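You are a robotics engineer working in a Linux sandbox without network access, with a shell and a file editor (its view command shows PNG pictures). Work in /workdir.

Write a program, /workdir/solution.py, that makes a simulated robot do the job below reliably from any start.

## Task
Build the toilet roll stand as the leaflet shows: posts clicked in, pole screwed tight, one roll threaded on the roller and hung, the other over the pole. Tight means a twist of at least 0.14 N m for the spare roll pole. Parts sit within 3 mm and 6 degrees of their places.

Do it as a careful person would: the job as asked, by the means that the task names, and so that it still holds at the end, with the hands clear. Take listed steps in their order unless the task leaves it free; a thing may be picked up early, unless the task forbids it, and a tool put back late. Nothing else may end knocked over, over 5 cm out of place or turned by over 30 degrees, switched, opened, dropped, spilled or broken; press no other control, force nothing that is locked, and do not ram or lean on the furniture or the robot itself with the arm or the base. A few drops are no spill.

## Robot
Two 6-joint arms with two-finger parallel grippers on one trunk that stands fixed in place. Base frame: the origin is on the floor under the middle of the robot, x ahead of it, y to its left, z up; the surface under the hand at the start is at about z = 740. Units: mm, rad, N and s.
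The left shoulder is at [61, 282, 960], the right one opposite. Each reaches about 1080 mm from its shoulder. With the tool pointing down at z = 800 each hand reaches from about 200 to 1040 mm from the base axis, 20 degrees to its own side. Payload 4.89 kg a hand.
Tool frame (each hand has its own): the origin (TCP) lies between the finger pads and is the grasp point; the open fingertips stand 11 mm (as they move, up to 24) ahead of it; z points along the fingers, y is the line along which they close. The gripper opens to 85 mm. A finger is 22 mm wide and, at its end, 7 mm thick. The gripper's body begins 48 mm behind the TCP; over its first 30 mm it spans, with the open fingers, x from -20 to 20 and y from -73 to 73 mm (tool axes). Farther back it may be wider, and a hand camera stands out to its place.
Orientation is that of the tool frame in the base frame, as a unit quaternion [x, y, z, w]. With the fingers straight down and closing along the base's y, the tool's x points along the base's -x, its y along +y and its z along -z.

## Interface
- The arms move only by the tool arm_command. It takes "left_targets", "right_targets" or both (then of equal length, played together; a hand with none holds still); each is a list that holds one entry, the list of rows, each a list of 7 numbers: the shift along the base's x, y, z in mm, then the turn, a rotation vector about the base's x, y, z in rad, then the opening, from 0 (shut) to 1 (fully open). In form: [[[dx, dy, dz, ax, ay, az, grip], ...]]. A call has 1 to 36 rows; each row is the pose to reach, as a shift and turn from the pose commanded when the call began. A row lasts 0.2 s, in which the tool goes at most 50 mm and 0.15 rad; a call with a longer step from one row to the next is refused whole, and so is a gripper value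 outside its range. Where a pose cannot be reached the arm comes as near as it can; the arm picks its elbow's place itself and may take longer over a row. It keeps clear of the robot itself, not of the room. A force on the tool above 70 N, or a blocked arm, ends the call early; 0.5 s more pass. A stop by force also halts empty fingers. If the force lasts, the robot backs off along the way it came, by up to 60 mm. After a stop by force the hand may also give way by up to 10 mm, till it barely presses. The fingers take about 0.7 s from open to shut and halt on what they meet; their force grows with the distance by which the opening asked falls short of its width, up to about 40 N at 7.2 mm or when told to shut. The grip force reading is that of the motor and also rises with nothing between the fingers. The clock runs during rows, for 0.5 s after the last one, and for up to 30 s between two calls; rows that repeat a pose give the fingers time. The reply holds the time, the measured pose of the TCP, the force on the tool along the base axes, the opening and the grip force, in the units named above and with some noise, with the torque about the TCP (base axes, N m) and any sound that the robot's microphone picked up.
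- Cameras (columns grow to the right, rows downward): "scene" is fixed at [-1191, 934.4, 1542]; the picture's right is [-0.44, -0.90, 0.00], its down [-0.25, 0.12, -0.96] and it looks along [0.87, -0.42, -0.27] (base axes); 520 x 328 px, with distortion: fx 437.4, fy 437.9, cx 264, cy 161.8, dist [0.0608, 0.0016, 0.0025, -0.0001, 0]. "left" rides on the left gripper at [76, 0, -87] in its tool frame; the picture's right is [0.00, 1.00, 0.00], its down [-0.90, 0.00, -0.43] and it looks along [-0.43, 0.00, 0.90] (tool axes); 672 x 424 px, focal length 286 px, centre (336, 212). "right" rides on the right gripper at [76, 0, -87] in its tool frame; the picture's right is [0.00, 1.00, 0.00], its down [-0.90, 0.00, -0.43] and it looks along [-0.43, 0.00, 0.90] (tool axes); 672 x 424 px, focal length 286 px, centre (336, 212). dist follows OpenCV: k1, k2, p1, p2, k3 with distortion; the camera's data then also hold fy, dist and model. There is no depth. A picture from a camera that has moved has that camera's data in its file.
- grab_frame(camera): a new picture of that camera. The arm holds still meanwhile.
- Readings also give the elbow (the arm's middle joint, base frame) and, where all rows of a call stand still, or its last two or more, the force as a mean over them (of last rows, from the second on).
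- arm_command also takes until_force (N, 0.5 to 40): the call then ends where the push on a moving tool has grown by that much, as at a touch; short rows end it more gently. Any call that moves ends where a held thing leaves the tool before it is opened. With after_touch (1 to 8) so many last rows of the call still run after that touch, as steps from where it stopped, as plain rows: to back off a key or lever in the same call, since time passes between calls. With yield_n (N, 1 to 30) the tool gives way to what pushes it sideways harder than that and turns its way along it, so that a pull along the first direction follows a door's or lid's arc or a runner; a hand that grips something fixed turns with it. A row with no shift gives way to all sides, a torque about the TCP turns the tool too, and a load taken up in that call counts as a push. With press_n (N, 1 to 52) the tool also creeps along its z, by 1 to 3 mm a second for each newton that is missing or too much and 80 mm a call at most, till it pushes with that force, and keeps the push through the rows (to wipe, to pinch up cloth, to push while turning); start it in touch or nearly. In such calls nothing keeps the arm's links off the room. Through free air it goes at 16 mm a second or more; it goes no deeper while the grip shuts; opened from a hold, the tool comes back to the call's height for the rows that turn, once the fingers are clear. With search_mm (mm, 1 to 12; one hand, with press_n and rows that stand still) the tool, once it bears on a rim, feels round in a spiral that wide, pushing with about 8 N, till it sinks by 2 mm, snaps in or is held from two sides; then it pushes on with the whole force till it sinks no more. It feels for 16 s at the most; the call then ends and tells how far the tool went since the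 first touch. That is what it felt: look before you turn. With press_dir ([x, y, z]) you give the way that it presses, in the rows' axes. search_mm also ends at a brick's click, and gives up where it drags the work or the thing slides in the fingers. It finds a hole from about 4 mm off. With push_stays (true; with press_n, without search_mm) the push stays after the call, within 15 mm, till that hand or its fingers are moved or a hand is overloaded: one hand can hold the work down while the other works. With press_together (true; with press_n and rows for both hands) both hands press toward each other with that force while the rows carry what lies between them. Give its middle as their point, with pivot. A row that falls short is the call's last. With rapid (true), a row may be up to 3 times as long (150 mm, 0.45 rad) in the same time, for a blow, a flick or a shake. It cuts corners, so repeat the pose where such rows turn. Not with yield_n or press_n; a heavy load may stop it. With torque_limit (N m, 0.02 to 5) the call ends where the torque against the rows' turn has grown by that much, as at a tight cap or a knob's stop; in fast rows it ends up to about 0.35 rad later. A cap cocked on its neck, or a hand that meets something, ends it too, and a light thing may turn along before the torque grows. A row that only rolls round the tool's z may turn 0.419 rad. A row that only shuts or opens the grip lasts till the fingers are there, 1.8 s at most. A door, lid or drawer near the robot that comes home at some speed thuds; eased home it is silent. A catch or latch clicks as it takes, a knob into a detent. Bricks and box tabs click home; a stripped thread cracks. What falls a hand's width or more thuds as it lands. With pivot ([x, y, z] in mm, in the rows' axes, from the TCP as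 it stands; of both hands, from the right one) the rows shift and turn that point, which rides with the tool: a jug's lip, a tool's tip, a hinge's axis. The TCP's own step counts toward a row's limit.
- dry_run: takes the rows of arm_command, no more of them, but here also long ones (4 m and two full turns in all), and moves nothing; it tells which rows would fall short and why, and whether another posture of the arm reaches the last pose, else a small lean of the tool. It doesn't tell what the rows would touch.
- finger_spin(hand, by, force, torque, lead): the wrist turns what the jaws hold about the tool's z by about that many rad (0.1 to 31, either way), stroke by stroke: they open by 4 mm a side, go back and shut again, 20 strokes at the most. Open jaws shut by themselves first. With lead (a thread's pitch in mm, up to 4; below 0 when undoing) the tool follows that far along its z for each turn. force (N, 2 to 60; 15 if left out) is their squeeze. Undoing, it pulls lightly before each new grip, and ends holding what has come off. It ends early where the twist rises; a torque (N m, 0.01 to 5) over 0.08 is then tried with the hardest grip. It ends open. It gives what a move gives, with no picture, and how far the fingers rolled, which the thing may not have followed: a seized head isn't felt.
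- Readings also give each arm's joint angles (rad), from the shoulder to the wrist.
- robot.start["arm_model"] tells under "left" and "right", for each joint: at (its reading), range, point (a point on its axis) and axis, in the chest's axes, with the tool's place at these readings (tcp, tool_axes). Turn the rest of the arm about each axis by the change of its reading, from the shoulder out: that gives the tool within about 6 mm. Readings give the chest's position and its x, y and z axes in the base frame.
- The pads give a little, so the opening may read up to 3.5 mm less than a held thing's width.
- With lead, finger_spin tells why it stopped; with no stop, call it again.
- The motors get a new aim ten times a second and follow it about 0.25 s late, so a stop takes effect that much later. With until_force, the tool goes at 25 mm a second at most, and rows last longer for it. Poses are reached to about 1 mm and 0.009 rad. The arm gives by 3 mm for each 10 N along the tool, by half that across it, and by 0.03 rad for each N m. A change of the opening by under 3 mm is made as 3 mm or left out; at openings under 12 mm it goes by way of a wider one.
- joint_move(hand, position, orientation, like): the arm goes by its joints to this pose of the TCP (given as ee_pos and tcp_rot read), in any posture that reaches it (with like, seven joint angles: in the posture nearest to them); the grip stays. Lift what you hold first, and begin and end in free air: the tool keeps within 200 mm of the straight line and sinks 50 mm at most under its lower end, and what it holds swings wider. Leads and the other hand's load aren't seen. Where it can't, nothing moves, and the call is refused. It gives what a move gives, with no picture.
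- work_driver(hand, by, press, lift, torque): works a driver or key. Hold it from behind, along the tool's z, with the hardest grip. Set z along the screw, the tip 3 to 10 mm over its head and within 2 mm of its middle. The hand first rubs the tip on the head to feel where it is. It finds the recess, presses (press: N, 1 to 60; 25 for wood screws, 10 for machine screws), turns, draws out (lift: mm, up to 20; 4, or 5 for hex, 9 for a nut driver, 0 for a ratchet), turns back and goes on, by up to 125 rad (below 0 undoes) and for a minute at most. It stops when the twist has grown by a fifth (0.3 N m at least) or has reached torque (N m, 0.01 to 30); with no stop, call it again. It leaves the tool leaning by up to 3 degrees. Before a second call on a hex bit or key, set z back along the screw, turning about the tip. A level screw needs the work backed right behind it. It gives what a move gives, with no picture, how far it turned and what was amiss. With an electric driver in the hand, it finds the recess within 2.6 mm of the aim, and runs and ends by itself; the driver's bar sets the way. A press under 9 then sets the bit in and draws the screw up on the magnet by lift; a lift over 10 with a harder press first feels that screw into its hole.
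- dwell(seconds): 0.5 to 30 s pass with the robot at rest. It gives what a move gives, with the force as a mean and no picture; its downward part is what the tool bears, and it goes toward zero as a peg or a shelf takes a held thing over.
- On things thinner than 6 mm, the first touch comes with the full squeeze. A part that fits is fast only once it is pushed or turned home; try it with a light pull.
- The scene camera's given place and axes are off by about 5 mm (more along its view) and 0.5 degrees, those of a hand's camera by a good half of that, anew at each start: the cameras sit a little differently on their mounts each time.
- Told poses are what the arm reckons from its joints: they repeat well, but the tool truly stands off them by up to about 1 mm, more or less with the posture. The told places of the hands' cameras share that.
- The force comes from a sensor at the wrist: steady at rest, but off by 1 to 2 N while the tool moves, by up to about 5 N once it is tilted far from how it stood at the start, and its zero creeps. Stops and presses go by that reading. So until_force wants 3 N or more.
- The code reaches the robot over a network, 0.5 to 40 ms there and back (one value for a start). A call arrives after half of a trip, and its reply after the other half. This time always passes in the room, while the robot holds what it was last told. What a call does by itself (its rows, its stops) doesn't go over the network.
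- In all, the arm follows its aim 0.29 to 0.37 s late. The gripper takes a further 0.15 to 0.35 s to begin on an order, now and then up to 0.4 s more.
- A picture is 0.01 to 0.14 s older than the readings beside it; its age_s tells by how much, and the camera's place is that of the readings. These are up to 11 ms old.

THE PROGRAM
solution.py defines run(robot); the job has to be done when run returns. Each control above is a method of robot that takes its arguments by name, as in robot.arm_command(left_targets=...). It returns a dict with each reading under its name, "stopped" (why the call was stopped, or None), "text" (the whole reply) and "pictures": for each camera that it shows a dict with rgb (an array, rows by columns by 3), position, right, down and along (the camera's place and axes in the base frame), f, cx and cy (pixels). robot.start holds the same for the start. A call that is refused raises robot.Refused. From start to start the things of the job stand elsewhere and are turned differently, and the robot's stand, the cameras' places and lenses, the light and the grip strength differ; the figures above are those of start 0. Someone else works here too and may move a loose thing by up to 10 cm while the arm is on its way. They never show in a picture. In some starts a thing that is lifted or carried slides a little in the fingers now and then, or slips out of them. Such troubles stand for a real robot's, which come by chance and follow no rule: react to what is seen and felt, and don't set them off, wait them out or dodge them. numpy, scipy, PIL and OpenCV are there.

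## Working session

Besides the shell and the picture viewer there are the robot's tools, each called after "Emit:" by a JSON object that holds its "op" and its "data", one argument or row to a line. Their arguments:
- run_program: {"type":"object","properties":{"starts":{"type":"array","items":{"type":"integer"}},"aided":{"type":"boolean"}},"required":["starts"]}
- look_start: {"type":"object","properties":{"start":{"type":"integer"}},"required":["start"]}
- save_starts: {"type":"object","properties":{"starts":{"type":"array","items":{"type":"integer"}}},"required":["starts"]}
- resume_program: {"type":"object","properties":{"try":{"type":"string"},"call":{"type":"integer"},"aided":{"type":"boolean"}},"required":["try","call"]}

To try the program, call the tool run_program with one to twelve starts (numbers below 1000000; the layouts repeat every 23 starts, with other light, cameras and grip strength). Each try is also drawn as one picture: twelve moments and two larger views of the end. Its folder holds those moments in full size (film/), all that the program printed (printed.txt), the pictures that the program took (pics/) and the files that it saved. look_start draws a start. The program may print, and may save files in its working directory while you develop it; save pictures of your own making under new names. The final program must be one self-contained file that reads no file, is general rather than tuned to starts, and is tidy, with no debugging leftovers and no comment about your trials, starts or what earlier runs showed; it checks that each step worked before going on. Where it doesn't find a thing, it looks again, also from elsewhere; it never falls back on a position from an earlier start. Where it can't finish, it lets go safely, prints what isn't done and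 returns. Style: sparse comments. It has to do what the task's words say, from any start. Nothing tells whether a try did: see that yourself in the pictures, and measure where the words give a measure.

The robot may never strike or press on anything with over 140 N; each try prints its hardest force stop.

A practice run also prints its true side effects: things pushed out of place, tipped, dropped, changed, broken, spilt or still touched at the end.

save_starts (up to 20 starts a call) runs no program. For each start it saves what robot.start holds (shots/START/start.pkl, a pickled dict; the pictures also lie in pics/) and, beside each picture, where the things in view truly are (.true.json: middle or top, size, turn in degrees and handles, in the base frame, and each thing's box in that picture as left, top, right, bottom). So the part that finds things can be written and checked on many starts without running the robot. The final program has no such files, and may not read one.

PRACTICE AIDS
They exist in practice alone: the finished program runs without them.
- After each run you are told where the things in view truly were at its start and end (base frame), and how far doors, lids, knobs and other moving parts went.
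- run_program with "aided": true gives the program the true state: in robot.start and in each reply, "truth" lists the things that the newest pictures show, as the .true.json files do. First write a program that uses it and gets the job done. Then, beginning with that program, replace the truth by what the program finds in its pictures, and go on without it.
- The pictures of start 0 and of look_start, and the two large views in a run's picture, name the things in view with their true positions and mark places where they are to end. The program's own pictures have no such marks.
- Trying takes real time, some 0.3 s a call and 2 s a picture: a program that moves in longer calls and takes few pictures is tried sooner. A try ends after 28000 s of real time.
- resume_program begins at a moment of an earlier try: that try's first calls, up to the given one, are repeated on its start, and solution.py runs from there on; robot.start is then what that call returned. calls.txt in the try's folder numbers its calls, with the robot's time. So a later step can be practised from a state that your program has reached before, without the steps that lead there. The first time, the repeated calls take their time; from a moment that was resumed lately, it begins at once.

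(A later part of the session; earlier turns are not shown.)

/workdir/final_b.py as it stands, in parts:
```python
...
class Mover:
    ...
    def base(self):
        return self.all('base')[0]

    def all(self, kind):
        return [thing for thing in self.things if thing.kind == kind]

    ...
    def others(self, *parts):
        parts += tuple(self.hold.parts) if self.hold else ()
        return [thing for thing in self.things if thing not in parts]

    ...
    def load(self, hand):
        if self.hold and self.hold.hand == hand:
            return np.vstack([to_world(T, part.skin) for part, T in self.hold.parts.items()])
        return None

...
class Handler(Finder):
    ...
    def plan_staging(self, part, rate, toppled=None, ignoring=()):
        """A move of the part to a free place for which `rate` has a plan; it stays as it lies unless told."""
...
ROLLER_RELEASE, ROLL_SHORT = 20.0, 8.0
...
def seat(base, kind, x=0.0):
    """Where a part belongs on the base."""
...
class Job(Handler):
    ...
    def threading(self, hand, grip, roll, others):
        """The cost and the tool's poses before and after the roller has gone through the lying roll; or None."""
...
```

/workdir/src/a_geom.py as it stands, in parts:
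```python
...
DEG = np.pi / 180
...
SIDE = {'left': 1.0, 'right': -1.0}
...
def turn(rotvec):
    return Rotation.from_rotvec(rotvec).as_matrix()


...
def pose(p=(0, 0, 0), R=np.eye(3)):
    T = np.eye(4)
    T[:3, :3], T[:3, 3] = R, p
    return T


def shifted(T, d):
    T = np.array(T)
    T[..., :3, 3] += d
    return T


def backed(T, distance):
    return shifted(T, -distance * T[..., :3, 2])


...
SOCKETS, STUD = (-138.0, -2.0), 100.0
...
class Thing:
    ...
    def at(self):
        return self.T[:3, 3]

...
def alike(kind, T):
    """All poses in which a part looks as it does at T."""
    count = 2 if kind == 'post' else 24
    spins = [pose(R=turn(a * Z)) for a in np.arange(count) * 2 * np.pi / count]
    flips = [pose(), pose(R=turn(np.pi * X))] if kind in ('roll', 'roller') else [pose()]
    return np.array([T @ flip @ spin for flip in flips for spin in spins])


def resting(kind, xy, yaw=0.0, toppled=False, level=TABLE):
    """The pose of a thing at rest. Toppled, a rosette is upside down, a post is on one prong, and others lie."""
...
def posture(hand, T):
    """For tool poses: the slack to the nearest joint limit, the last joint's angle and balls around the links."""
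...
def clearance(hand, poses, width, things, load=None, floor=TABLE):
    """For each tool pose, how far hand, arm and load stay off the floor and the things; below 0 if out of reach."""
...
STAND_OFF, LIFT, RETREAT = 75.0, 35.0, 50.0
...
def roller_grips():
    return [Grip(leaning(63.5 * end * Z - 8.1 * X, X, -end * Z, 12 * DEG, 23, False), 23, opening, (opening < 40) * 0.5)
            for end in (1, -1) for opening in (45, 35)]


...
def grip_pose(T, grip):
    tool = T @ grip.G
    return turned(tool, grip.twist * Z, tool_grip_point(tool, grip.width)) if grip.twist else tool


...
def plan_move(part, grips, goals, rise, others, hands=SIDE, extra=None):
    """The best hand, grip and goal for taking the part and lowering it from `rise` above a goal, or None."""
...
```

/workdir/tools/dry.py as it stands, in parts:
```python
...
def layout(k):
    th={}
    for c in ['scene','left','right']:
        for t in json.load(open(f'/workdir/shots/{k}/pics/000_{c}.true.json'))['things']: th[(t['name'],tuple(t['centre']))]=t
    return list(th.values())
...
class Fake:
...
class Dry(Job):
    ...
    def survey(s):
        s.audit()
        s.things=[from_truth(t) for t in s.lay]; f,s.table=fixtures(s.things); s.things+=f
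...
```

Emit:
{"op": "run_program", "data": {
  "starts": [312,313,314,315,316,317,318,319,320,321,322,323]
}}

```text
start 312: the program ran to its end; ended at 1017 s after 465 calls; force stops 0; side effects: none; picture: runs/055_start312/film.png
truly, at the start (base frame, mm): stand base middle [708.0, -56.0, 759.0], turned 92.0 degrees; post rosette middle [686.0, 362.0, 748.0], turned 134.0 degrees; post rosette middle [794.0, 213.0, 748.0], turned 4.0 degrees; stand roller middle [735.0, -386.0, 751.0], turned -71.0 degrees; fresh toilet roll middle [891.0, -268.0, 791.0], turned -119.0 degrees; fresh toilet roll middle [986.0, -541.0, 791.0], turned 172.0 degrees; cradle post middle [1044.0, 204.0, 751.0], turned -110.0 degrees; cradle post middle [840.0, -61.0, 751.0], turned 70.0 degrees; spare roll pole middle [880.0, 160.0, 837.0], turned -90.0 degrees
truly, at the end (base frame, mm): stand base middle [708.0, -56.0, 759.0], turned 92.0 degrees; post rosette middle [708.0, -57.0, 768.0], turned -133.0 degrees; post rosette middle [712.0, -194.0, 768.0], turned -100.0 degrees; stand roller middle [710.0, -124.0, 850.0], turned 92.0 degrees; fresh toilet roll middle [710.0, -126.0, 841.0], turned 2.0 degrees; fresh toilet roll middle [705.0, 44.0, 811.0], turned -88.0 degrees; cradle post middle [708.0, -58.0, 813.0], turned 92.0 degrees; cradle post middle [712.0, -194.0, 813.0], turned 92.0 degrees; spare roll pole middle [705.0, 44.0, 837.0], turned 4.0 degrees
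Trying again: the fingers missed the roll.
The stand is built.

start 313: the program ran to its end; ended at 1103 s after 471 calls; force stops 0; side effects: none; picture: runs/055_start313/film.png
truly, at the start (base frame, mm): stand base middle [897.0, -114.0, 759.0], turned -90.0 degrees; post rosette middle [892.0, 404.0, 748.0], turned -89.0 degrees; post rosette middle [861.0, 273.0, 748.0], turned -119.0 degrees; stand roller middle [771.0, -217.0, 751.0], turned -107.0 degrees; fresh toilet roll middle [874.0, -378.0, 791.0], turned -79.0 degrees; fresh toilet roll middle [1128.0, -450.0, 791.0], turned 152.0 degrees; cradle post middle [761.0, 317.0, 751.0], turned -45.0 degrees; cradle post middle [819.0, 125.0, 751.0], turned 150.0 degrees; spare roll pole middle [980.0, 160.0, 837.0], turned -90.0 degrees
truly, at the end (base frame, mm): stand base middle [896.0, -114.0, 759.0], turned -90.0 degrees; post rosette middle [897.0, -112.0, 768.0], turned -150.0 degrees; post rosette middle [898.0, 24.0, 768.0], turned 166.0 degrees; stand roller middle [897.0, -44.0, 850.0], turned -90.0 degrees; fresh toilet roll middle [897.0, -44.0, 841.0], turned 180.0 degrees; fresh toilet roll middle [896.0, -214.0, 811.0], turned 136.0 degrees; cradle post middle [896.0, -112.0, 813.0], turned -91.0 degrees; cradle post middle [897.0, 24.0, 813.0], turned -91.0 degrees; spare roll pole middle [896.0, -214.0, 837.0], turned -148.0 degrees
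The stand is built.

start 314: the program ran to its end; ended at 984 s after 455 calls; force stops 0; side effects: none; picture: runs/055_start314/film.png
truly, at the start (base frame, mm): stand base middle [774.0, -27.0, 759.0], turned 1.0 degrees; post rosette middle [1003.0, 235.0, 748.0], turned -131.0 degrees; post rosette middle [794.0, 255.0, 748.0], turned -121.0 degrees; stand roller middle [696.0, -229.0, 751.0], turned 88.0 degrees; fresh toilet roll middle [886.0, -206.0, 791.0], turned -70.0 degrees; fresh toilet roll middle [1019.0, -368.0, 791.0], turned 75.0 degrees; cradle post middle [680.0, 300.0, 751.0], turned 1.0 degrees; cradle post middle [655.0, 119.0, 751.0], turned -11.0 degrees; spare roll pole middle [880.0, 160.0, 837.0], turned -90.0 degrees
truly, at the end (base frame, mm): stand base middle [738.0, -27.0, 759.0], turned 2.0 degrees; post rosette middle [600.0, -31.0, 768.0], turned 65.0 degrees; post rosette middle [736.0, -27.0, 768.0], turned -119.0 degrees; stand roller middle [669.0, -28.0, 850.0], turned 2.0 degrees; fresh toilet roll middle [669.0, -29.0, 841.0], turned 91.0 degrees; fresh toilet roll middle [838.0, -23.0, 811.0], turned 80.0 degrees; cradle post middle [736.0, -27.0, 813.0], turned -178.0 degrees; cradle post middle [600.0, -31.0, 813.0], turned -178.0 degrees; spare roll pole middle [838.0, -24.0, 837.0], turned -86.0 degrees
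Trying again: the fingers missed the roll.
The stand is built.

start 315: the program ran to its end; ended at 1051 s after 454 calls; force stops 0; side effects: none; picture: runs/055_start315/film.png
truly, at the start (base frame, mm): stand base middle [836.0, -116.0, 759.0], turned -100.0 degrees; post rosette middle [642.0, 147.0, 748.0], turned 77.0 degrees; post rosette middle [646.0, 32.0, 748.0], turned 18.0 degrees; stand roller middle [655.0, -185.0, 751.0], turned 65.0 degrees; fresh toilet roll middle [936.0, -404.0, 791.0], turned 94.0 degrees; fresh toilet roll middle [886.0, -549.0, 791.0], turned -84.0 degrees; cradle post middle [767.0, 354.0, 751.0], turned -173.0 degrees; cradle post middle [753.0, 245.0, 751.0], turned 85.0 degrees; spare roll pole middle [880.0, 160.0, 837.0], turned -90.0 degrees
truly, at the end (base frame, mm): stand base middle [835.0, -116.0, 759.0], turned -100.0 degrees; post rosette middle [858.0, 21.0, 768.0], turned 6.0 degrees; post rosette middle [835.0, -114.0, 768.0], turned -83.0 degrees; stand roller middle [847.0, -48.0, 850.0], turned -100.0 degrees; fresh toilet roll middle [817.0, -214.0, 811.0], turned 67.0 degrees; fresh toilet roll middle [848.0, -47.0, 841.0], turned 170.0 degrees; cradle post middle [835.0, -114.0, 813.0], turned -102.0 degrees; cradle post middle [859.0, 20.0, 813.0], turned -100.0 degrees; spare roll pole middle [818.0, -214.0, 837.0], turned -143.0 degrees
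The stand is built.

start 316: the program ran to its end; ended at 935 s after 441 calls; force stops 0; side effects: none; picture: runs/055_start316/film.png
truly, at the start (base frame, mm): stand base middle [843.0, 29.0, 759.0], turned 12.0 degrees; post rosette middle [793.0, 336.0, 748.0], turned -125.0 degrees; post rosette middle [685.0, 359.0, 748.0], turned -74.0 degrees; stand roller middle [817.0, -206.0, 751.0], turned 84.0 degrees; fresh toilet roll middle [849.0, -411.0, 791.0], turned 23.0 degrees; fresh toilet roll middle [959.0, -187.0, 791.0], turned -14.0 degrees; cradle post middle [721.0, 189.0, 751.0], turned 75.0 degrees; cradle post middle [610.0, 147.0, 751.0], turned 108.0 degrees; spare roll pole middle [880.0, 260.0, 837.0], turned -90.0 degrees
truly, at the end (base frame, mm): stand base middle [746.0, 11.0, 759.0], turned 12.0 degrees; post rosette middle [612.0, -18.0, 768.0], turned -114.0 degrees; post rosette middle [744.0, 11.0, 768.0], turned -62.0 degrees; stand roller middle [678.0, -3.0, 850.0], turned -168.0 degrees; fresh toilet roll middle [677.0, -3.0, 841.0], turned 102.0 degrees; fresh toilet roll middle [844.0, 31.0, 811.0], turned 10.0 degrees; cradle post middle [744.0, 11.0, 813.0], turned -168.0 degrees; cradle post middle [611.0, -18.0, 813.0], turned -168.0 degrees; spare roll pole middle [844.0, 32.0, 837.0], turned 135.0 degrees
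Trying again: the fingers missed the roll.
The stand is built.

start 317: the program ran to its end; ended at 1086 s after 473 calls; force stops 0; side effects: none; picture: runs/055_start317/film.png
truly, at the start (base frame, mm): stand base middle [903.0, -124.0, 759.0], turned -96.0 degrees; post rosette middle [719.0, -136.0, 748.0], turned 177.0 degrees; post rosette middle [748.0, 156.0, 748.0], turned 106.0 degrees; stand roller middle [774.0, -417.0, 752.0], turned 100.0 degrees; fresh toilet roll middle [649.0, -263.0, 791.0], turned -110.0 degrees; fresh toilet roll middle [919.0, -450.0, 791.0], turned 30.0 degrees; cradle post middle [971.0, 251.0, 751.0], turned -112.0 degrees; cradle post middle [710.0, -22.0, 751.0], turned -109.0 degrees; spare roll pole middle [880.0, 160.0, 837.0], turned -90.0 degrees
truly, at the end (base frame, mm): stand base middle [903.0, -124.0, 759.0], turned -96.0 degrees; post rosette middle [917.0, 13.0, 768.0], turned 55.0 degrees; stand roller middle [909.0, -56.0, 850.0], turned -96.0 degrees; fresh toilet roll middle [909.0, -55.0, 841.0], turned -6.0 degrees; fresh toilet roll middle [892.0, -223.0, 811.0], turned 107.0 degrees; cradle post middle [903.0, -122.0, 813.0], turned -93.0 degrees; cradle post middle [917.0, 13.0, 813.0], turned -96.0 degrees; spare roll pole middle [892.0, -224.0, 837.0], turned -154.0 degrees
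Trying again: the rosette slipped out of the fingers.
The stand is built.

start 318: the program ran to its end; ended at 1151 s after 551 calls; force stops 0; side effects: none; picture: runs/055_start318/film.png
truly, at the start (base frame, mm): stand base middle [820.0, -167.0, 759.0], turned 170.0 degrees; post rosette middle [778.0, -3.0, 748.0], turned 7.0 degrees; post rosette middle [633.0, 211.0, 748.0], turned 41.0 degrees; fresh toilet roll middle [857.0, -352.0, 791.0], turned 101.0 degrees; fresh toilet roll middle [1015.0, -677.0, 791.0], turned 2.0 degrees; cradle post middle [780.0, 278.0, 751.0], turned -57.0 degrees; cradle post middle [1017.0, -19.0, 751.0], turned 14.0 degrees; spare roll pole middle [880.0, 60.0, 837.0], turned -90.0 degrees
truly, at the end (base frame, mm): stand base middle [819.0, -166.0, 759.0], turned 170.0 degrees; post rosette middle [954.0, -190.0, 768.0], turned -33.0 degrees; post rosette middle [821.0, -167.0, 768.0], turned -43.0 degrees; stand roller middle [887.0, -178.0, 850.0], turned -10.0 degrees; fresh toilet roll middle [888.0, -177.0, 841.0], turned -100.0 degrees; fresh toilet roll middle [721.0, -149.0, 811.0], turned -89.0 degrees; cradle post middle [955.0, -190.0, 813.0], turned 173.0 degrees; cradle post middle [821.0, -167.0, 813.0], turned 169.0 degrees; spare roll pole middle [721.0, -149.0, 837.0], turned -112.0 degrees
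Trying again: the post slipped out of the fingers.
Trying again: the pole slipped out of the fingers.
The stand is built.

start 319: the program ran to its end; ended at 3908 s after 1960 calls; force stops 0; side effects: none; picture: runs/055_start319/film.png
truly, at the start (base frame, mm): stand base middle [851.0, -26.0, 759.0], turned -163.0 degrees; post rosette middle [811.0, 148.0, 748.0], turned -14.0 degrees; post rosette middle [835.0, 280.0, 748.0], turned 89.0 degrees; stand roller middle [904.0, -276.0, 751.0], turned -89.0 degrees; fresh toilet roll middle [812.0, -259.0, 791.0], turned -99.0 degrees; fresh toilet roll middle [844.0, -503.0, 791.0], turned 46.0 degrees; cradle post middle [703.0, 266.0, 751.0], turned -129.0 degrees; cradle post middle [1072.0, 283.0, 751.0], turned -95.0 degrees; spare roll pole middle [930.0, 210.0, 837.0], turned -90.0 degrees
truly, at the end (base frame, mm): stand base middle [851.0, -25.0, 759.0], turned -163.0 degrees; post rosette middle [854.0, -24.0, 768.0], turned -102.0 degrees; post rosette middle [983.0, 15.0, 768.0], turned 1.0 degrees; stand roller middle [891.0, -274.0, 751.0], turned -60.0 degrees; fresh toilet roll middle [753.0, 182.0, 795.0], turned -32.0 degrees; fresh toilet roll middle [844.0, -503.0, 791.0], turned 46.0 degrees; cradle post middle [983.0, 15.0, 813.0], turned -163.0 degrees; cradle post middle [853.0, -24.0, 813.0], turned -163.0 degrees; spare roll pole middle [756.0, -54.0, 837.0], turned 151.0 degrees
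Trying again: the fingers missed the post.
Trying again: the roller slipped out of the fingers.
Trying again: the roller slipped out of the fingers.
Trying again: the roller could not be taken.
Trying again: the roller could not be taken.
Trying again: the roller could not be taken.
Trying again: the roller could not be taken.
Trying again: the roller could not be taken.
Trying again: the roller could not be taken.
Trying again: the roller slipped out of the fingers.
Trying again: the roller could not be taken.
Not done: the hung roll and all that follows, as the roller could not be taken.

start 320: the program ran to its end; ended at 1292 s after 586 calls; force stops 0; side effects: none; picture: runs/055_start320/film.png
truly, at the start (base frame, mm): stand base middle [860.0, -142.0, 759.0], turned 71.0 degrees; post rosette middle [643.0, -81.0, 748.0], turned 102.0 degrees; post rosette middle [638.0, 75.0, 748.0], turned -126.0 degrees; stand roller middle [629.0, -318.0, 752.0], turned -134.0 degrees; fresh toilet roll middle [868.0, -402.0, 791.0], turned -88.0 degrees; fresh toilet roll middle [803.0, -662.0, 791.0], turned 165.0 degrees; cradle post middle [982.0, 92.0, 751.0], turned -13.0 degrees; cradle post middle [769.0, 192.0, 751.0], turned 103.0 degrees; spare roll pole middle [880.0, 110.0, 837.0], turned -90.0 degrees
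truly, at the end (base frame, mm): stand base middle [815.0, -128.0, 759.0], turned 71.0 degrees; post rosette middle [815.0, -131.0, 768.0], turned 173.0 degrees; stand roller middle [793.0, -194.0, 850.0], turned 71.0 degrees; fresh toilet roll middle [848.0, -34.0, 811.0], turned -9.0 degrees; fresh toilet roll middle [793.0, -193.0, 841.0], turned 161.0 degrees; cradle post middle [770.0, -259.0, 813.0], turned -108.0 degrees; cradle post middle [815.0, -130.0, 813.0], turned 71.0 degrees; spare roll pole middle [848.0, -34.0, 837.0], turned -17.0 degrees
The stand is built.

start 321: the program ran to its end; ended at 1388 s after 670 calls; force stops 0; side effects: none; picture: runs/055_start321/film.png
truly, at the start (base frame, mm): stand base middle [764.0, 46.0, 759.0], turned -92.0 degrees; post rosette middle [608.0, 301.0, 748.0], turned -111.0 degrees; post rosette middle [733.0, 402.0, 748.0], turned 175.0 degrees; stand roller middle [656.0, -280.0, 759.0], turned -90.0 degrees; fresh toilet roll middle [930.0, -419.0, 791.0], turned 0.0 degrees; fresh toilet roll middle [925.0, -218.0, 791.0], turned 76.0 degrees; cradle post middle [725.0, 275.0, 751.0], turned -9.0 degrees; cradle post middle [913.0, 112.0, 751.0], turned 47.0 degrees; spare roll pole middle [880.0, 260.0, 837.0], turned -90.0 degrees
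truly, at the end (base frame, mm): stand base middle [764.0, 46.0, 759.0], turned -92.0 degrees; post rosette middle [768.0, 183.0, 768.0], turned 161.0 degrees; post rosette middle [764.0, 48.0, 768.0], turned 83.0 degrees; stand roller middle [766.0, 116.0, 850.0], turned -92.0 degrees; fresh toilet roll middle [761.0, -55.0, 811.0], turned 0.0 degrees; fresh toilet roll middle [766.0, 116.0, 841.0], turned -3.0 degrees; cradle post middle [769.0, 183.0, 813.0], turned -93.0 degrees; cradle post middle [764.0, 48.0, 813.0], turned 88.0 degrees; spare roll pole middle [761.0, -54.0, 837.0], turned 147.0 degrees
Trying again: the post slipped out of the fingers.
Trying again: the pole slipped out of the fingers.
Trying again: the post slipped out of the fingers.
Trying again: the post slipped out of the fingers.
Trying again: the roll slipped out of the fingers.
Trying again: the roll slipped out of the fingers.
The stand is built.

start 322: the program ran to its end; ended at 1008 s after 480 calls; force stops 0; side effects: none; picture: runs/055_start322/film.png
truly, at the start (base frame, mm): stand base middle [823.0, 8.0, 759.0], turned -177.0 degrees; post rosette middle [647.0, 145.0, 748.0], turned 154.0 degrees; post rosette middle [774.0, 226.0, 748.0], turned -152.0 degrees; stand roller middle [709.0, -207.0, 751.0], turned -62.0 degrees; fresh toilet roll middle [898.0, -418.0, 791.0], turned 166.0 degrees; fresh toilet roll middle [904.0, -606.0, 791.0], turned -78.0 degrees; cradle post middle [965.0, 223.0, 751.0], turned -100.0 degrees; cradle post middle [978.0, 366.0, 751.0], turned -133.0 degrees; spare roll pole middle [880.0, 160.0, 837.0], turned -90.0 degrees
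truly, at the end (base frame, mm): stand base middle [823.0, 8.0, 759.0], turned -178.0 degrees; post rosette middle [961.0, 14.0, 768.0], turned 96.0 degrees; post rosette middle [824.0, 8.0, 768.0], turned -120.0 degrees; stand roller middle [891.0, 12.0, 850.0], turned -178.0 degrees; fresh toilet roll middle [893.0, 13.0, 841.0], turned 92.0 degrees; fresh toilet roll middle [723.0, 4.0, 811.0], turned 110.0 degrees; cradle post middle [825.0, 8.0, 813.0], turned -177.0 degrees; cradle post middle [960.0, 14.0, 813.0], turned -177.0 degrees; spare roll pole middle [723.0, 4.0, 837.0], turned 107.0 degrees
Trying again: the fingers missed the roller.
The stand is built.

start 323: the program ran to its end; ended at 1104 s after 497 calls; force stops 0; side effects: none; picture: runs/055_start323/film.png
truly, at the start (base frame, mm): stand base middle [787.0, -6.0, 759.0], turned -88.0 degrees; post rosette middle [999.0, 240.0, 748.0], turned -139.0 degrees; post rosette middle [940.0, 76.0, 748.0], turned -96.0 degrees; stand roller middle [658.0, -130.0, 751.0], turned 83.0 degrees; fresh toilet roll middle [793.0, -278.0, 791.0], turned 114.0 degrees; fresh toilet roll middle [949.0, -448.0, 791.0], turned 158.0 degrees; cradle post middle [752.0, 240.0, 751.0], turned 27.0 degrees; cradle post middle [625.0, 193.0, 751.0], turned -134.0 degrees; spare roll pole middle [880.0, 260.0, 837.0], turned -90.0 degrees
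truly, at the end (base frame, mm): stand base middle [787.0, -6.0, 759.0], turned -88.0 degrees; post rosette middle [782.0, 132.0, 768.0], turned -146.0 degrees; post rosette middle [788.0, -4.0, 768.0], turned 129.0 degrees; stand roller middle [785.0, 63.0, 850.0], turned -88.0 degrees; fresh toilet roll middle [785.0, 63.0, 841.0], turned 2.0 degrees; fresh toilet roll middle [791.0, -106.0, 811.0], turned 84.0 degrees; cradle post middle [782.0, 132.0, 813.0], turned 95.0 degrees; cradle post middle [787.0, -4.0, 813.0], turned 95.0 degrees; spare roll pole middle [791.0, -106.0, 837.0], turned -175.0 degrees
Trying again: the rosette slipped out of the fingers.
Trying again: the rosette slipped out of the fingers.
The stand is built.
```

View /workdir/runs/055_start319/film.png

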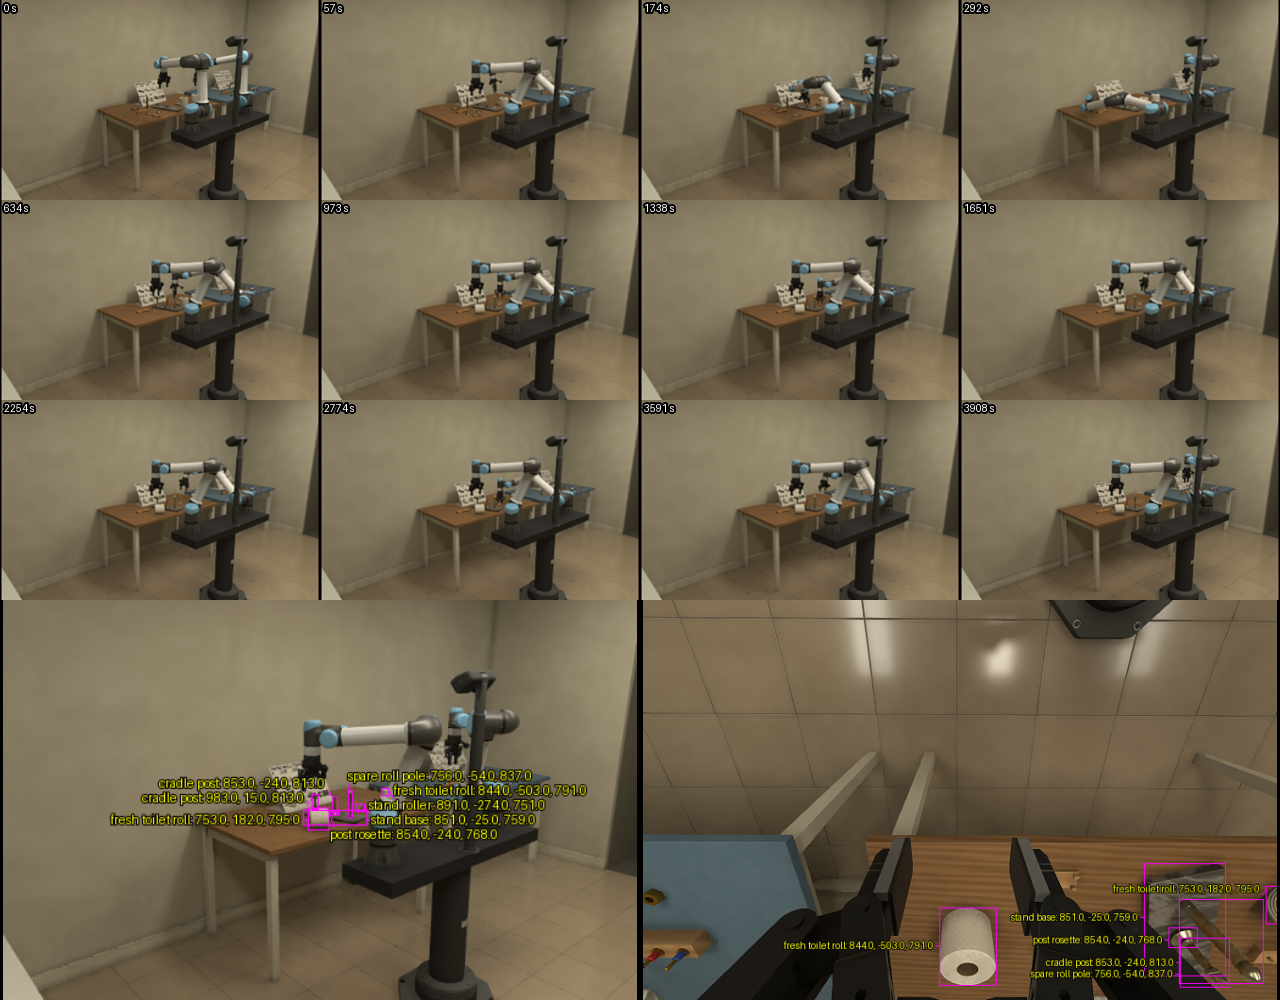

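```bash
cd /workdir; ls runs/055_start319/pics | grep -c png; ls runs/055_start319/pics | grep png | tr '\n' ' ' | cut -c1-2500; cat runs/055_start319/pics/$(ls runs/055_start319/pics | grep json | sed -n 80p)
```

```text
303
000_left.png 000_right.png 000_scene.png 005_left.png 008_left.png 012_left.png 015_left.png 020_right.png 024_right.png 028_right.png 031_right.png 035_right.png 039_right.png 044_right.png 050_left.png 054_left.png 059_left.png 063_left.png 066_left.png 071_left.png 080_left.png 088_left.png 092_left.png 096_left.png 1007_right.png 100_left.png 1010_right.png 1014_right.png 1028_right.png 1031_right.png 1035_right.png 1050_right.png 1053_right.png 1057_right.png 1071_right.png 1074_right.png 1078_right.png 1092_right.png 1095_right.png 1099_right.png 110_left.png 1114_right.png 1117_right.png 1121_right.png 1136_left.png 1139_left.png 1144_right.png 1147_right.png 1151_right.png 1166_right.png 1169_right.png 1173_right.png 117_left.png 1187_right.png 1190_right.png 1194_right.png 1208_right.png 1211_right.png 1215_right.png 121_left.png 1230_right.png 1233_right.png 1237_right.png 124_left.png 1251_right.png 1254_right.png 1258_right.png 1272_right.png 1275_right.png 1279_right.png 1293_right.png 1297_right.png 1301_right.png 130_left.png 1316_left.png 1319_left.png 1324_right.png 1327_right.png 1331_right.png 1345_right.png 1348_right.png 1352_right.png 1367_right.png 1370_right.png 1374_right.png 1388_right.png 1391_right.png 1395_right.png 139_left.png 1409_right.png 1412_right.png 1416_right.png 1430_right.png 1433_right.png 1437_right.png 1452_right.png 1455_right.png 1459_right.png 146_left.png 1473_right.png 1476_right.png 1480_right.png 1495_left.png 1498_left.png 1503_right.png 1506_right.png 1510_right.png 1525_right.png 1528_right.png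 1532_right.png 1546_right.png 1549_right.png 1553_right.png 1567_right.png 1570_right.png 1574_right.png 1588_right.png 1591_right.png 1595_right.png 1610_right.png 1613_right.png 1617_right.png 162_left.png 1631_right.png 1634_right.png 1638_right.png 1652_right.png 1655_right.png 1659_right.png 1674_left.png 1677_left.png 1682_right.png 1686_right.png 1690_right.png 169_left.png 1704_right.png 1707_right.png 1711_right.png 1725_right.png 1728_right.png 1732_right.png 173_left.png 1746_right.png 1749_right.png 1753_right.png 1767_right.png 1770_right.png 1775_right.png 1789_right.png 1792_right.png 1796_right.png 1810_right.png 1813_right.png 1817_right.png 1831_right.png 1834_right.png 1838_right.png 1851_right.png 1854_right.png 1858_left.png 1861_left.png 1865_right.png 1869_right.png 1873_right.png 1887_right.png 1890_right.png 1894_right.png 189_left.png 1908_right.png 1911_right.png 1915_right.png 1929_rig
{"position": [890.8, -276.3, 1028.1], "right": [1.0, -0.0052, 0.0007], "down": [-0.0051, -0.983, 0.1837], "along": [-0.0002, -0.1837, -0.983], "f": 286.5, "cx": 336.0, "cy": 212.0, "age_s": 0.03}
```

```bash
cd /workdir && python - <<'E'
import cv2,numpy as np,json
d='runs/055_start319/pics/'
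fs=['1007_right','1014_right','1028_right','1035_right','1050_right','1071_right','1136_left','1139_left','1144_right']
ims=[]
for f in fs:
    a=cv2.resize(cv2.imread(d+f+'.png'),(448,283),interpolation=cv2.INTER_AREA); j=json.load(open(d+f+'.json'))
    cv2.putText(a,f+str(np.round(j['position'])),(4,16),0,0.5,(0,255,255),1); ims.append(a)
cv2.imwrite('v/a.png',np.vstack([np.hstack(ims[i:i+3]) for i in (0,3,6)]))
E
```

```text
(no output)
```

View /workdir/v/a.png

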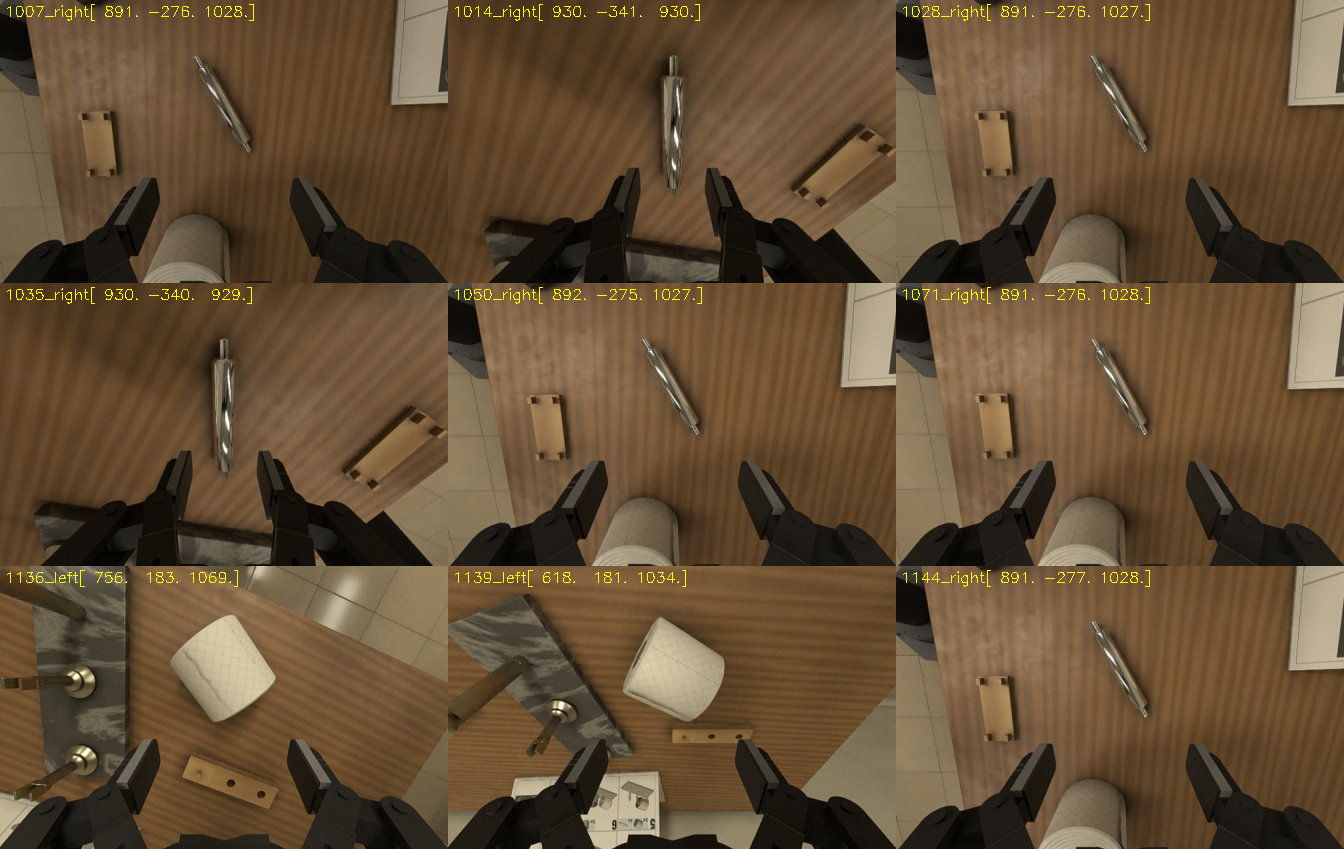

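```bash
cd /workdir && cat > /tmp/d3.py <<'E'
import sys
sys.argv=['x']
exec(open('/workdir/tools/dry.py').read().split("if __name__")[0])
r=Fake(20); j=Dry(r); j.lay=layout(20); j.log=[]; j.survey(); s=j
s.base.T=pose([851,-25,760],turn(-163*DEG*Z))
for kind in('rosette','post'):
    for t,x in zip(s.all(kind),SOCKETS): t.T=seat(s.base.T,kind,x); t.fitted=True
p=s.all('pole')[0]; p.T=seat(s.base.T,'pole'); p.fitted=True
roll,r2=sorted(s.all('roll'),key=lambda t:t.at[0]); roll.T=resting('roll',(753,182),58*DEG,True); print(roll.axis,r2.at)
roller=s.all('roller')[0]
goals = alike('roller', shifted(seat(s.base.T, 'roller'), ROLLER_RELEASE * Z))
for g in roller_grips():
    print([ (h,None if (t:=s.threading(h,g,roll,s.others(roll,roller))) is None else round(t[0],2)) for h in SIDE])
def planner(part,others): return plan_move(part, roller_grips(), goals, 70, others, extra=lambda hand, grip: s.threading(hand, grip, roll, s.others(roll, roller)))
for x in (880,885,891,896,900):
    roller.T=resting('roller',(x,-274),-60*DEG,True); pl=planner(roller,s.others(roller))
    print(x,pl and (pl.hand,round(pl.cost,2)))
    for g in roller_grips()[::2]:
        pk=grip_pose(roller.T,g); print('    ',[round(posture('right',T[None])[0][0],3) for T in (pk,backed(pk,STAND_OFF),shifted(pk,35*Z))],clearance('right',np.array([pk]),45,s.others(roller),floor=0))
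roller.T=resting('roller',(891,-274),-60*DEG,True)
pl=s.plan_staging(roller,lambda m:planner(m,s.others(roller))); print(pl.hand,pl.goal[:3,3],pl.goal[:3,2],pl.cost)
E
python3 /tmp/d3.py; sed -n 225,334p src/a_geom.py
```

```text
[0.5 0.8 0. ] [ 844. -503.  791.]

# Each part's z is its axis; the base's x points to its stud.
SHAPES = {
    'base': [Box((-175, 175), (-70, 70), (-17.5, -1)), Round((0, 3.3), (STUD_TOP, 3.3), x=STUD)]
            + [Box((x - 8, x + 8), (-10.3, 10.3), (0, SOCKET_TOP), wall=2.8) for x in SOCKETS],
    'rosette': [Round((0, 27), (7.4, 27), (16, 17), bore=14)],
    'post': [Box((-4.7, 4.7), (-7, 7), (-50.7, -36)), Round((-36, 15), (-32.4, 15), (-27.6, 8), (24.4, 8)),
             Box((-5.6, 5.6), (-10.5, 10.5), (24.4, 32.5))]
            + [Box((-5.6, 5.6), (5 * side, 11 * side), (32.5, 50.5)) for side in (1, -1)],
    'pole': [Round((0, 11.2), (127.5, 11.2)), Ball(POLE_HEIGHT - BALL, BALL)],
    'roller': [Round((-60, BARREL), (60, BARREL)), Round((-76, 3), (-60, 3)), Round((60, 3), (76, 3))],
    'roll': [Round((-ROLL_HALF, 54.5), (-48, 55), (48, 55), (ROLL_HALF, 54.5), bore=CORE)],
    'rack': [Box((-85, 85), (-24, 24), (0, 19))],
    'rest': [Box((-50, 50), (-22, 22), (0, 7))]
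            + [Box((40 * a, 49 * a), (14 * b, 20 * b), (7, 18)) for a in (1, -1) for b in (1, -1)],
    'leaflet': [Box((0, 1), (-210, 210), (0, 297))],
    'pads': [Wire([(-11, 42.8, -24), (-11, 42.8, 4)], [(-6, 42.8, 11), (6, 42.8, 11)],
                  [(11, 44.2, -24), (11, 44.2, 6)], [(11, 49.4, -24), (11, 49.4, 6)],
                  [(11, 45, 7.5), (11, 48.6, 7.5)], [(11, 45, -26.5), (11, 48.6, -26.5)])],
}
SKINS = {kind: np.vstack([solid.skin(14.0) for solid in solids]) for kind, solids in SHAPES.items()}


class Thing:
    def __init__(self, kind, T):
        self.kind, self.T, self.solids, self.skin = kind, T, SHAPES[kind], SKINS[kind]
        self.size = np.linalg.norm(self.skin, axis=1).max()
        self.fitted = self.leaning = self.lost = self.handled = self.put_back = False
        self.support, self.misses, self.home = 0.0, 0, None

    @property
    def at(self):
        return self.T[:3, 3]

    @property
    def axis(self):
        return self.T[:3, 2]

    @property
    def middle(self):
        return self.at + self.axis * {'pole': POLE_HEIGHT / 2, 'rosette': 8}.get(self.kind, 0)

    @property
    def lying(self):
        return abs(self.axis[2]) < 0.7

    @property
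    def toppled(self):
        return {'rosette': self.axis[2] < 0, 'post': abs(self.T[2, 1]) > 0.7}.get(self.kind, self.lying)

    @property
    def yaw(self):
        return bearing(self.axis if self.lying else self.T[:3, 0])

    @property
    def surface(self):
        return to_world(self.T, self.skin)

    def distance(self, points):
        local = to_local(self.T, points)
        return np.min([solid.distance(local) for solid in self.solids], axis=0)


def alike(kind, T):
    """All poses in which a part looks as it does at T."""
    count = 2 if kind == 'post' else 24
    spins = [pose(R=turn(a * Z)) for a in np.arange(count) * 2 * np.pi / count]
    flips = [pose(), pose(R=turn(np.pi * X))] if kind in ('roll', 'roller') else [pose()]
    return np.array([T @ flip @ spin for flip in flips for spin in spins])


def resting(kind, xy, yaw=0.0, toppled=False, level=TABLE):
    """The pose of a thing at rest. Toppled, a rosette is upside down, a post is on one prong, and others lie."""
    if kind in ('post', 'roller') or (toppled and kind in ('pole', 'roll')):
        height, rise = {'post': (13.2, -0.05) if toppled else (11.3, -0.105), 'pole': (11.0, 0.018),
                        'roller': (BARREL, 0), 'roll': (54.5, 0)}[kind]
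        R = frame(heading(yaw) + rise * Z, heading(yaw + np.pi / 2) if toppled and kind == 'post' else Z)
        return pose([*xy, level + height] - (kind == 'pole') * POLE_HEIGHT / 2 * heading(yaw), R)
    height = {'base': BASE_TOP - TABLE, 'roll': ROLL_HALF, 'rosette': 16 * toppled, 'leaflet': 5}.get(kind, 0)
    lean = {'rosette': np.pi * toppled, 'leaflet': 30 * DEG}.get(kind, 0)
    return pose([*xy, level + height], turn(yaw * Z) @ turn(lean * Y))


def distance_to(points, things, within=60.0):
    """The distance of each point from the nearest thing, cut off at `within`."""
    d = np.full(points.shape[:-1], within, float)
    for thing in things:
        near = np.linalg.norm(points - thing.at, axis=-1) < thing.size + within
        if near.any():
            d[near] = np.minimum(d[near], thing.distance(points[near]))
    return d


def propped(thing, others):
    """The thing as it comes to lie, flat or leaning, when it is put down where it is among the others."""
    flat = Thing(thing.kind, resting(thing.kind, thing.middle[:2], thing.yaw, thing.toppled))
    if distance_to(flat.surface, others).min() > -2:
        return flat
    tips = spaced(-0.8, 0.8, 0.04)[:, None] * np.cross(Z, flat.axis)
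    if not flat.lying:
        tips = grid((-8, 8), (-8, 8), 0, 1).reshape(-1, 3) * {'rosette': 0.1, 'roll': 0.05, 'pole': 0}[thing.kind]
    poses = np.array([turned(flat.T, tip, flat.middle) for tip in tips])
    points = to_world(poses, flat.skin)
    rises = TABLE - points[..., 2].min(1)
    for _ in range(14):
        rises -= np.minimum(distance_to(points + rises[:, None, None] * Z, others, 1).min(1), 0) * 1.1
    best = np.argmin(rises + 2 * np.linalg.norm(tips, axis=1))
    flat.T, flat.leaning = shifted(poses[best], rises[best] * Z), np.linalg.norm(tips[best]) > 0.01
    return flat
Traceback (most recent call last):
  File "/tmp/d3.py", line 13, in <module>
    print([ (h,None if (t:=s.threading(h,g,roll,s.others(roll,roller))) is None else round(t[0],2)) for h in SIDE])
                                                                                     ~~~~~^^^^^^^^
TypeError: type numpy.ndarray doesn't define __round__ method
```

```bash
cd /workdir && sed -i 's/round(t\[0\],2)/round(float(t[0]),2)/; s/round(pl.cost,2)/round(float(pl.cost),2)/; s/round(posture(.right.,T\[None\])\[0\]\[0\],3)/round(float(posture("right",T[None])[0][0]),3)/' /tmp/d3.py && python3 /tmp/d3.py
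```

```text
[0.5 0.8 0. ] [ 844. -503.  791.]
[('left', 0.0), ('right', 0.03)]
[('left', 0.0), ('right', 0.03)]
[('left', 0.0), ('right', 0.03)]
[('left', 0.0), ('right', 0.03)]
880 ('right', 0.32)
     [0.473, 0.344, 0.447] [40.]
     [0.681, 0.681, 0.681] [40.]
885 ('right', 0.32)
     [0.436, 0.299, 0.409] [40.]
     [0.681, 0.681, 0.681] [40.]
891 ('right', 0.32)
     [0.388, 0.238, 0.359] [40.]
     [0.681, 0.681, 0.681] [40.]
896 ('right', 0.32)
     [0.345, 0.181, 0.315] [40.]
     [0.681, 0.681, 0.681] [40.]
900 ('right', 0.32)
     [0.309, 0.128, 0.276] [40.]
     [0.681, 0.681, 0.681] [40.]
right [ 896.1 -273.9  751.5] [1. 0. 0.] 0.3153976877028908
```

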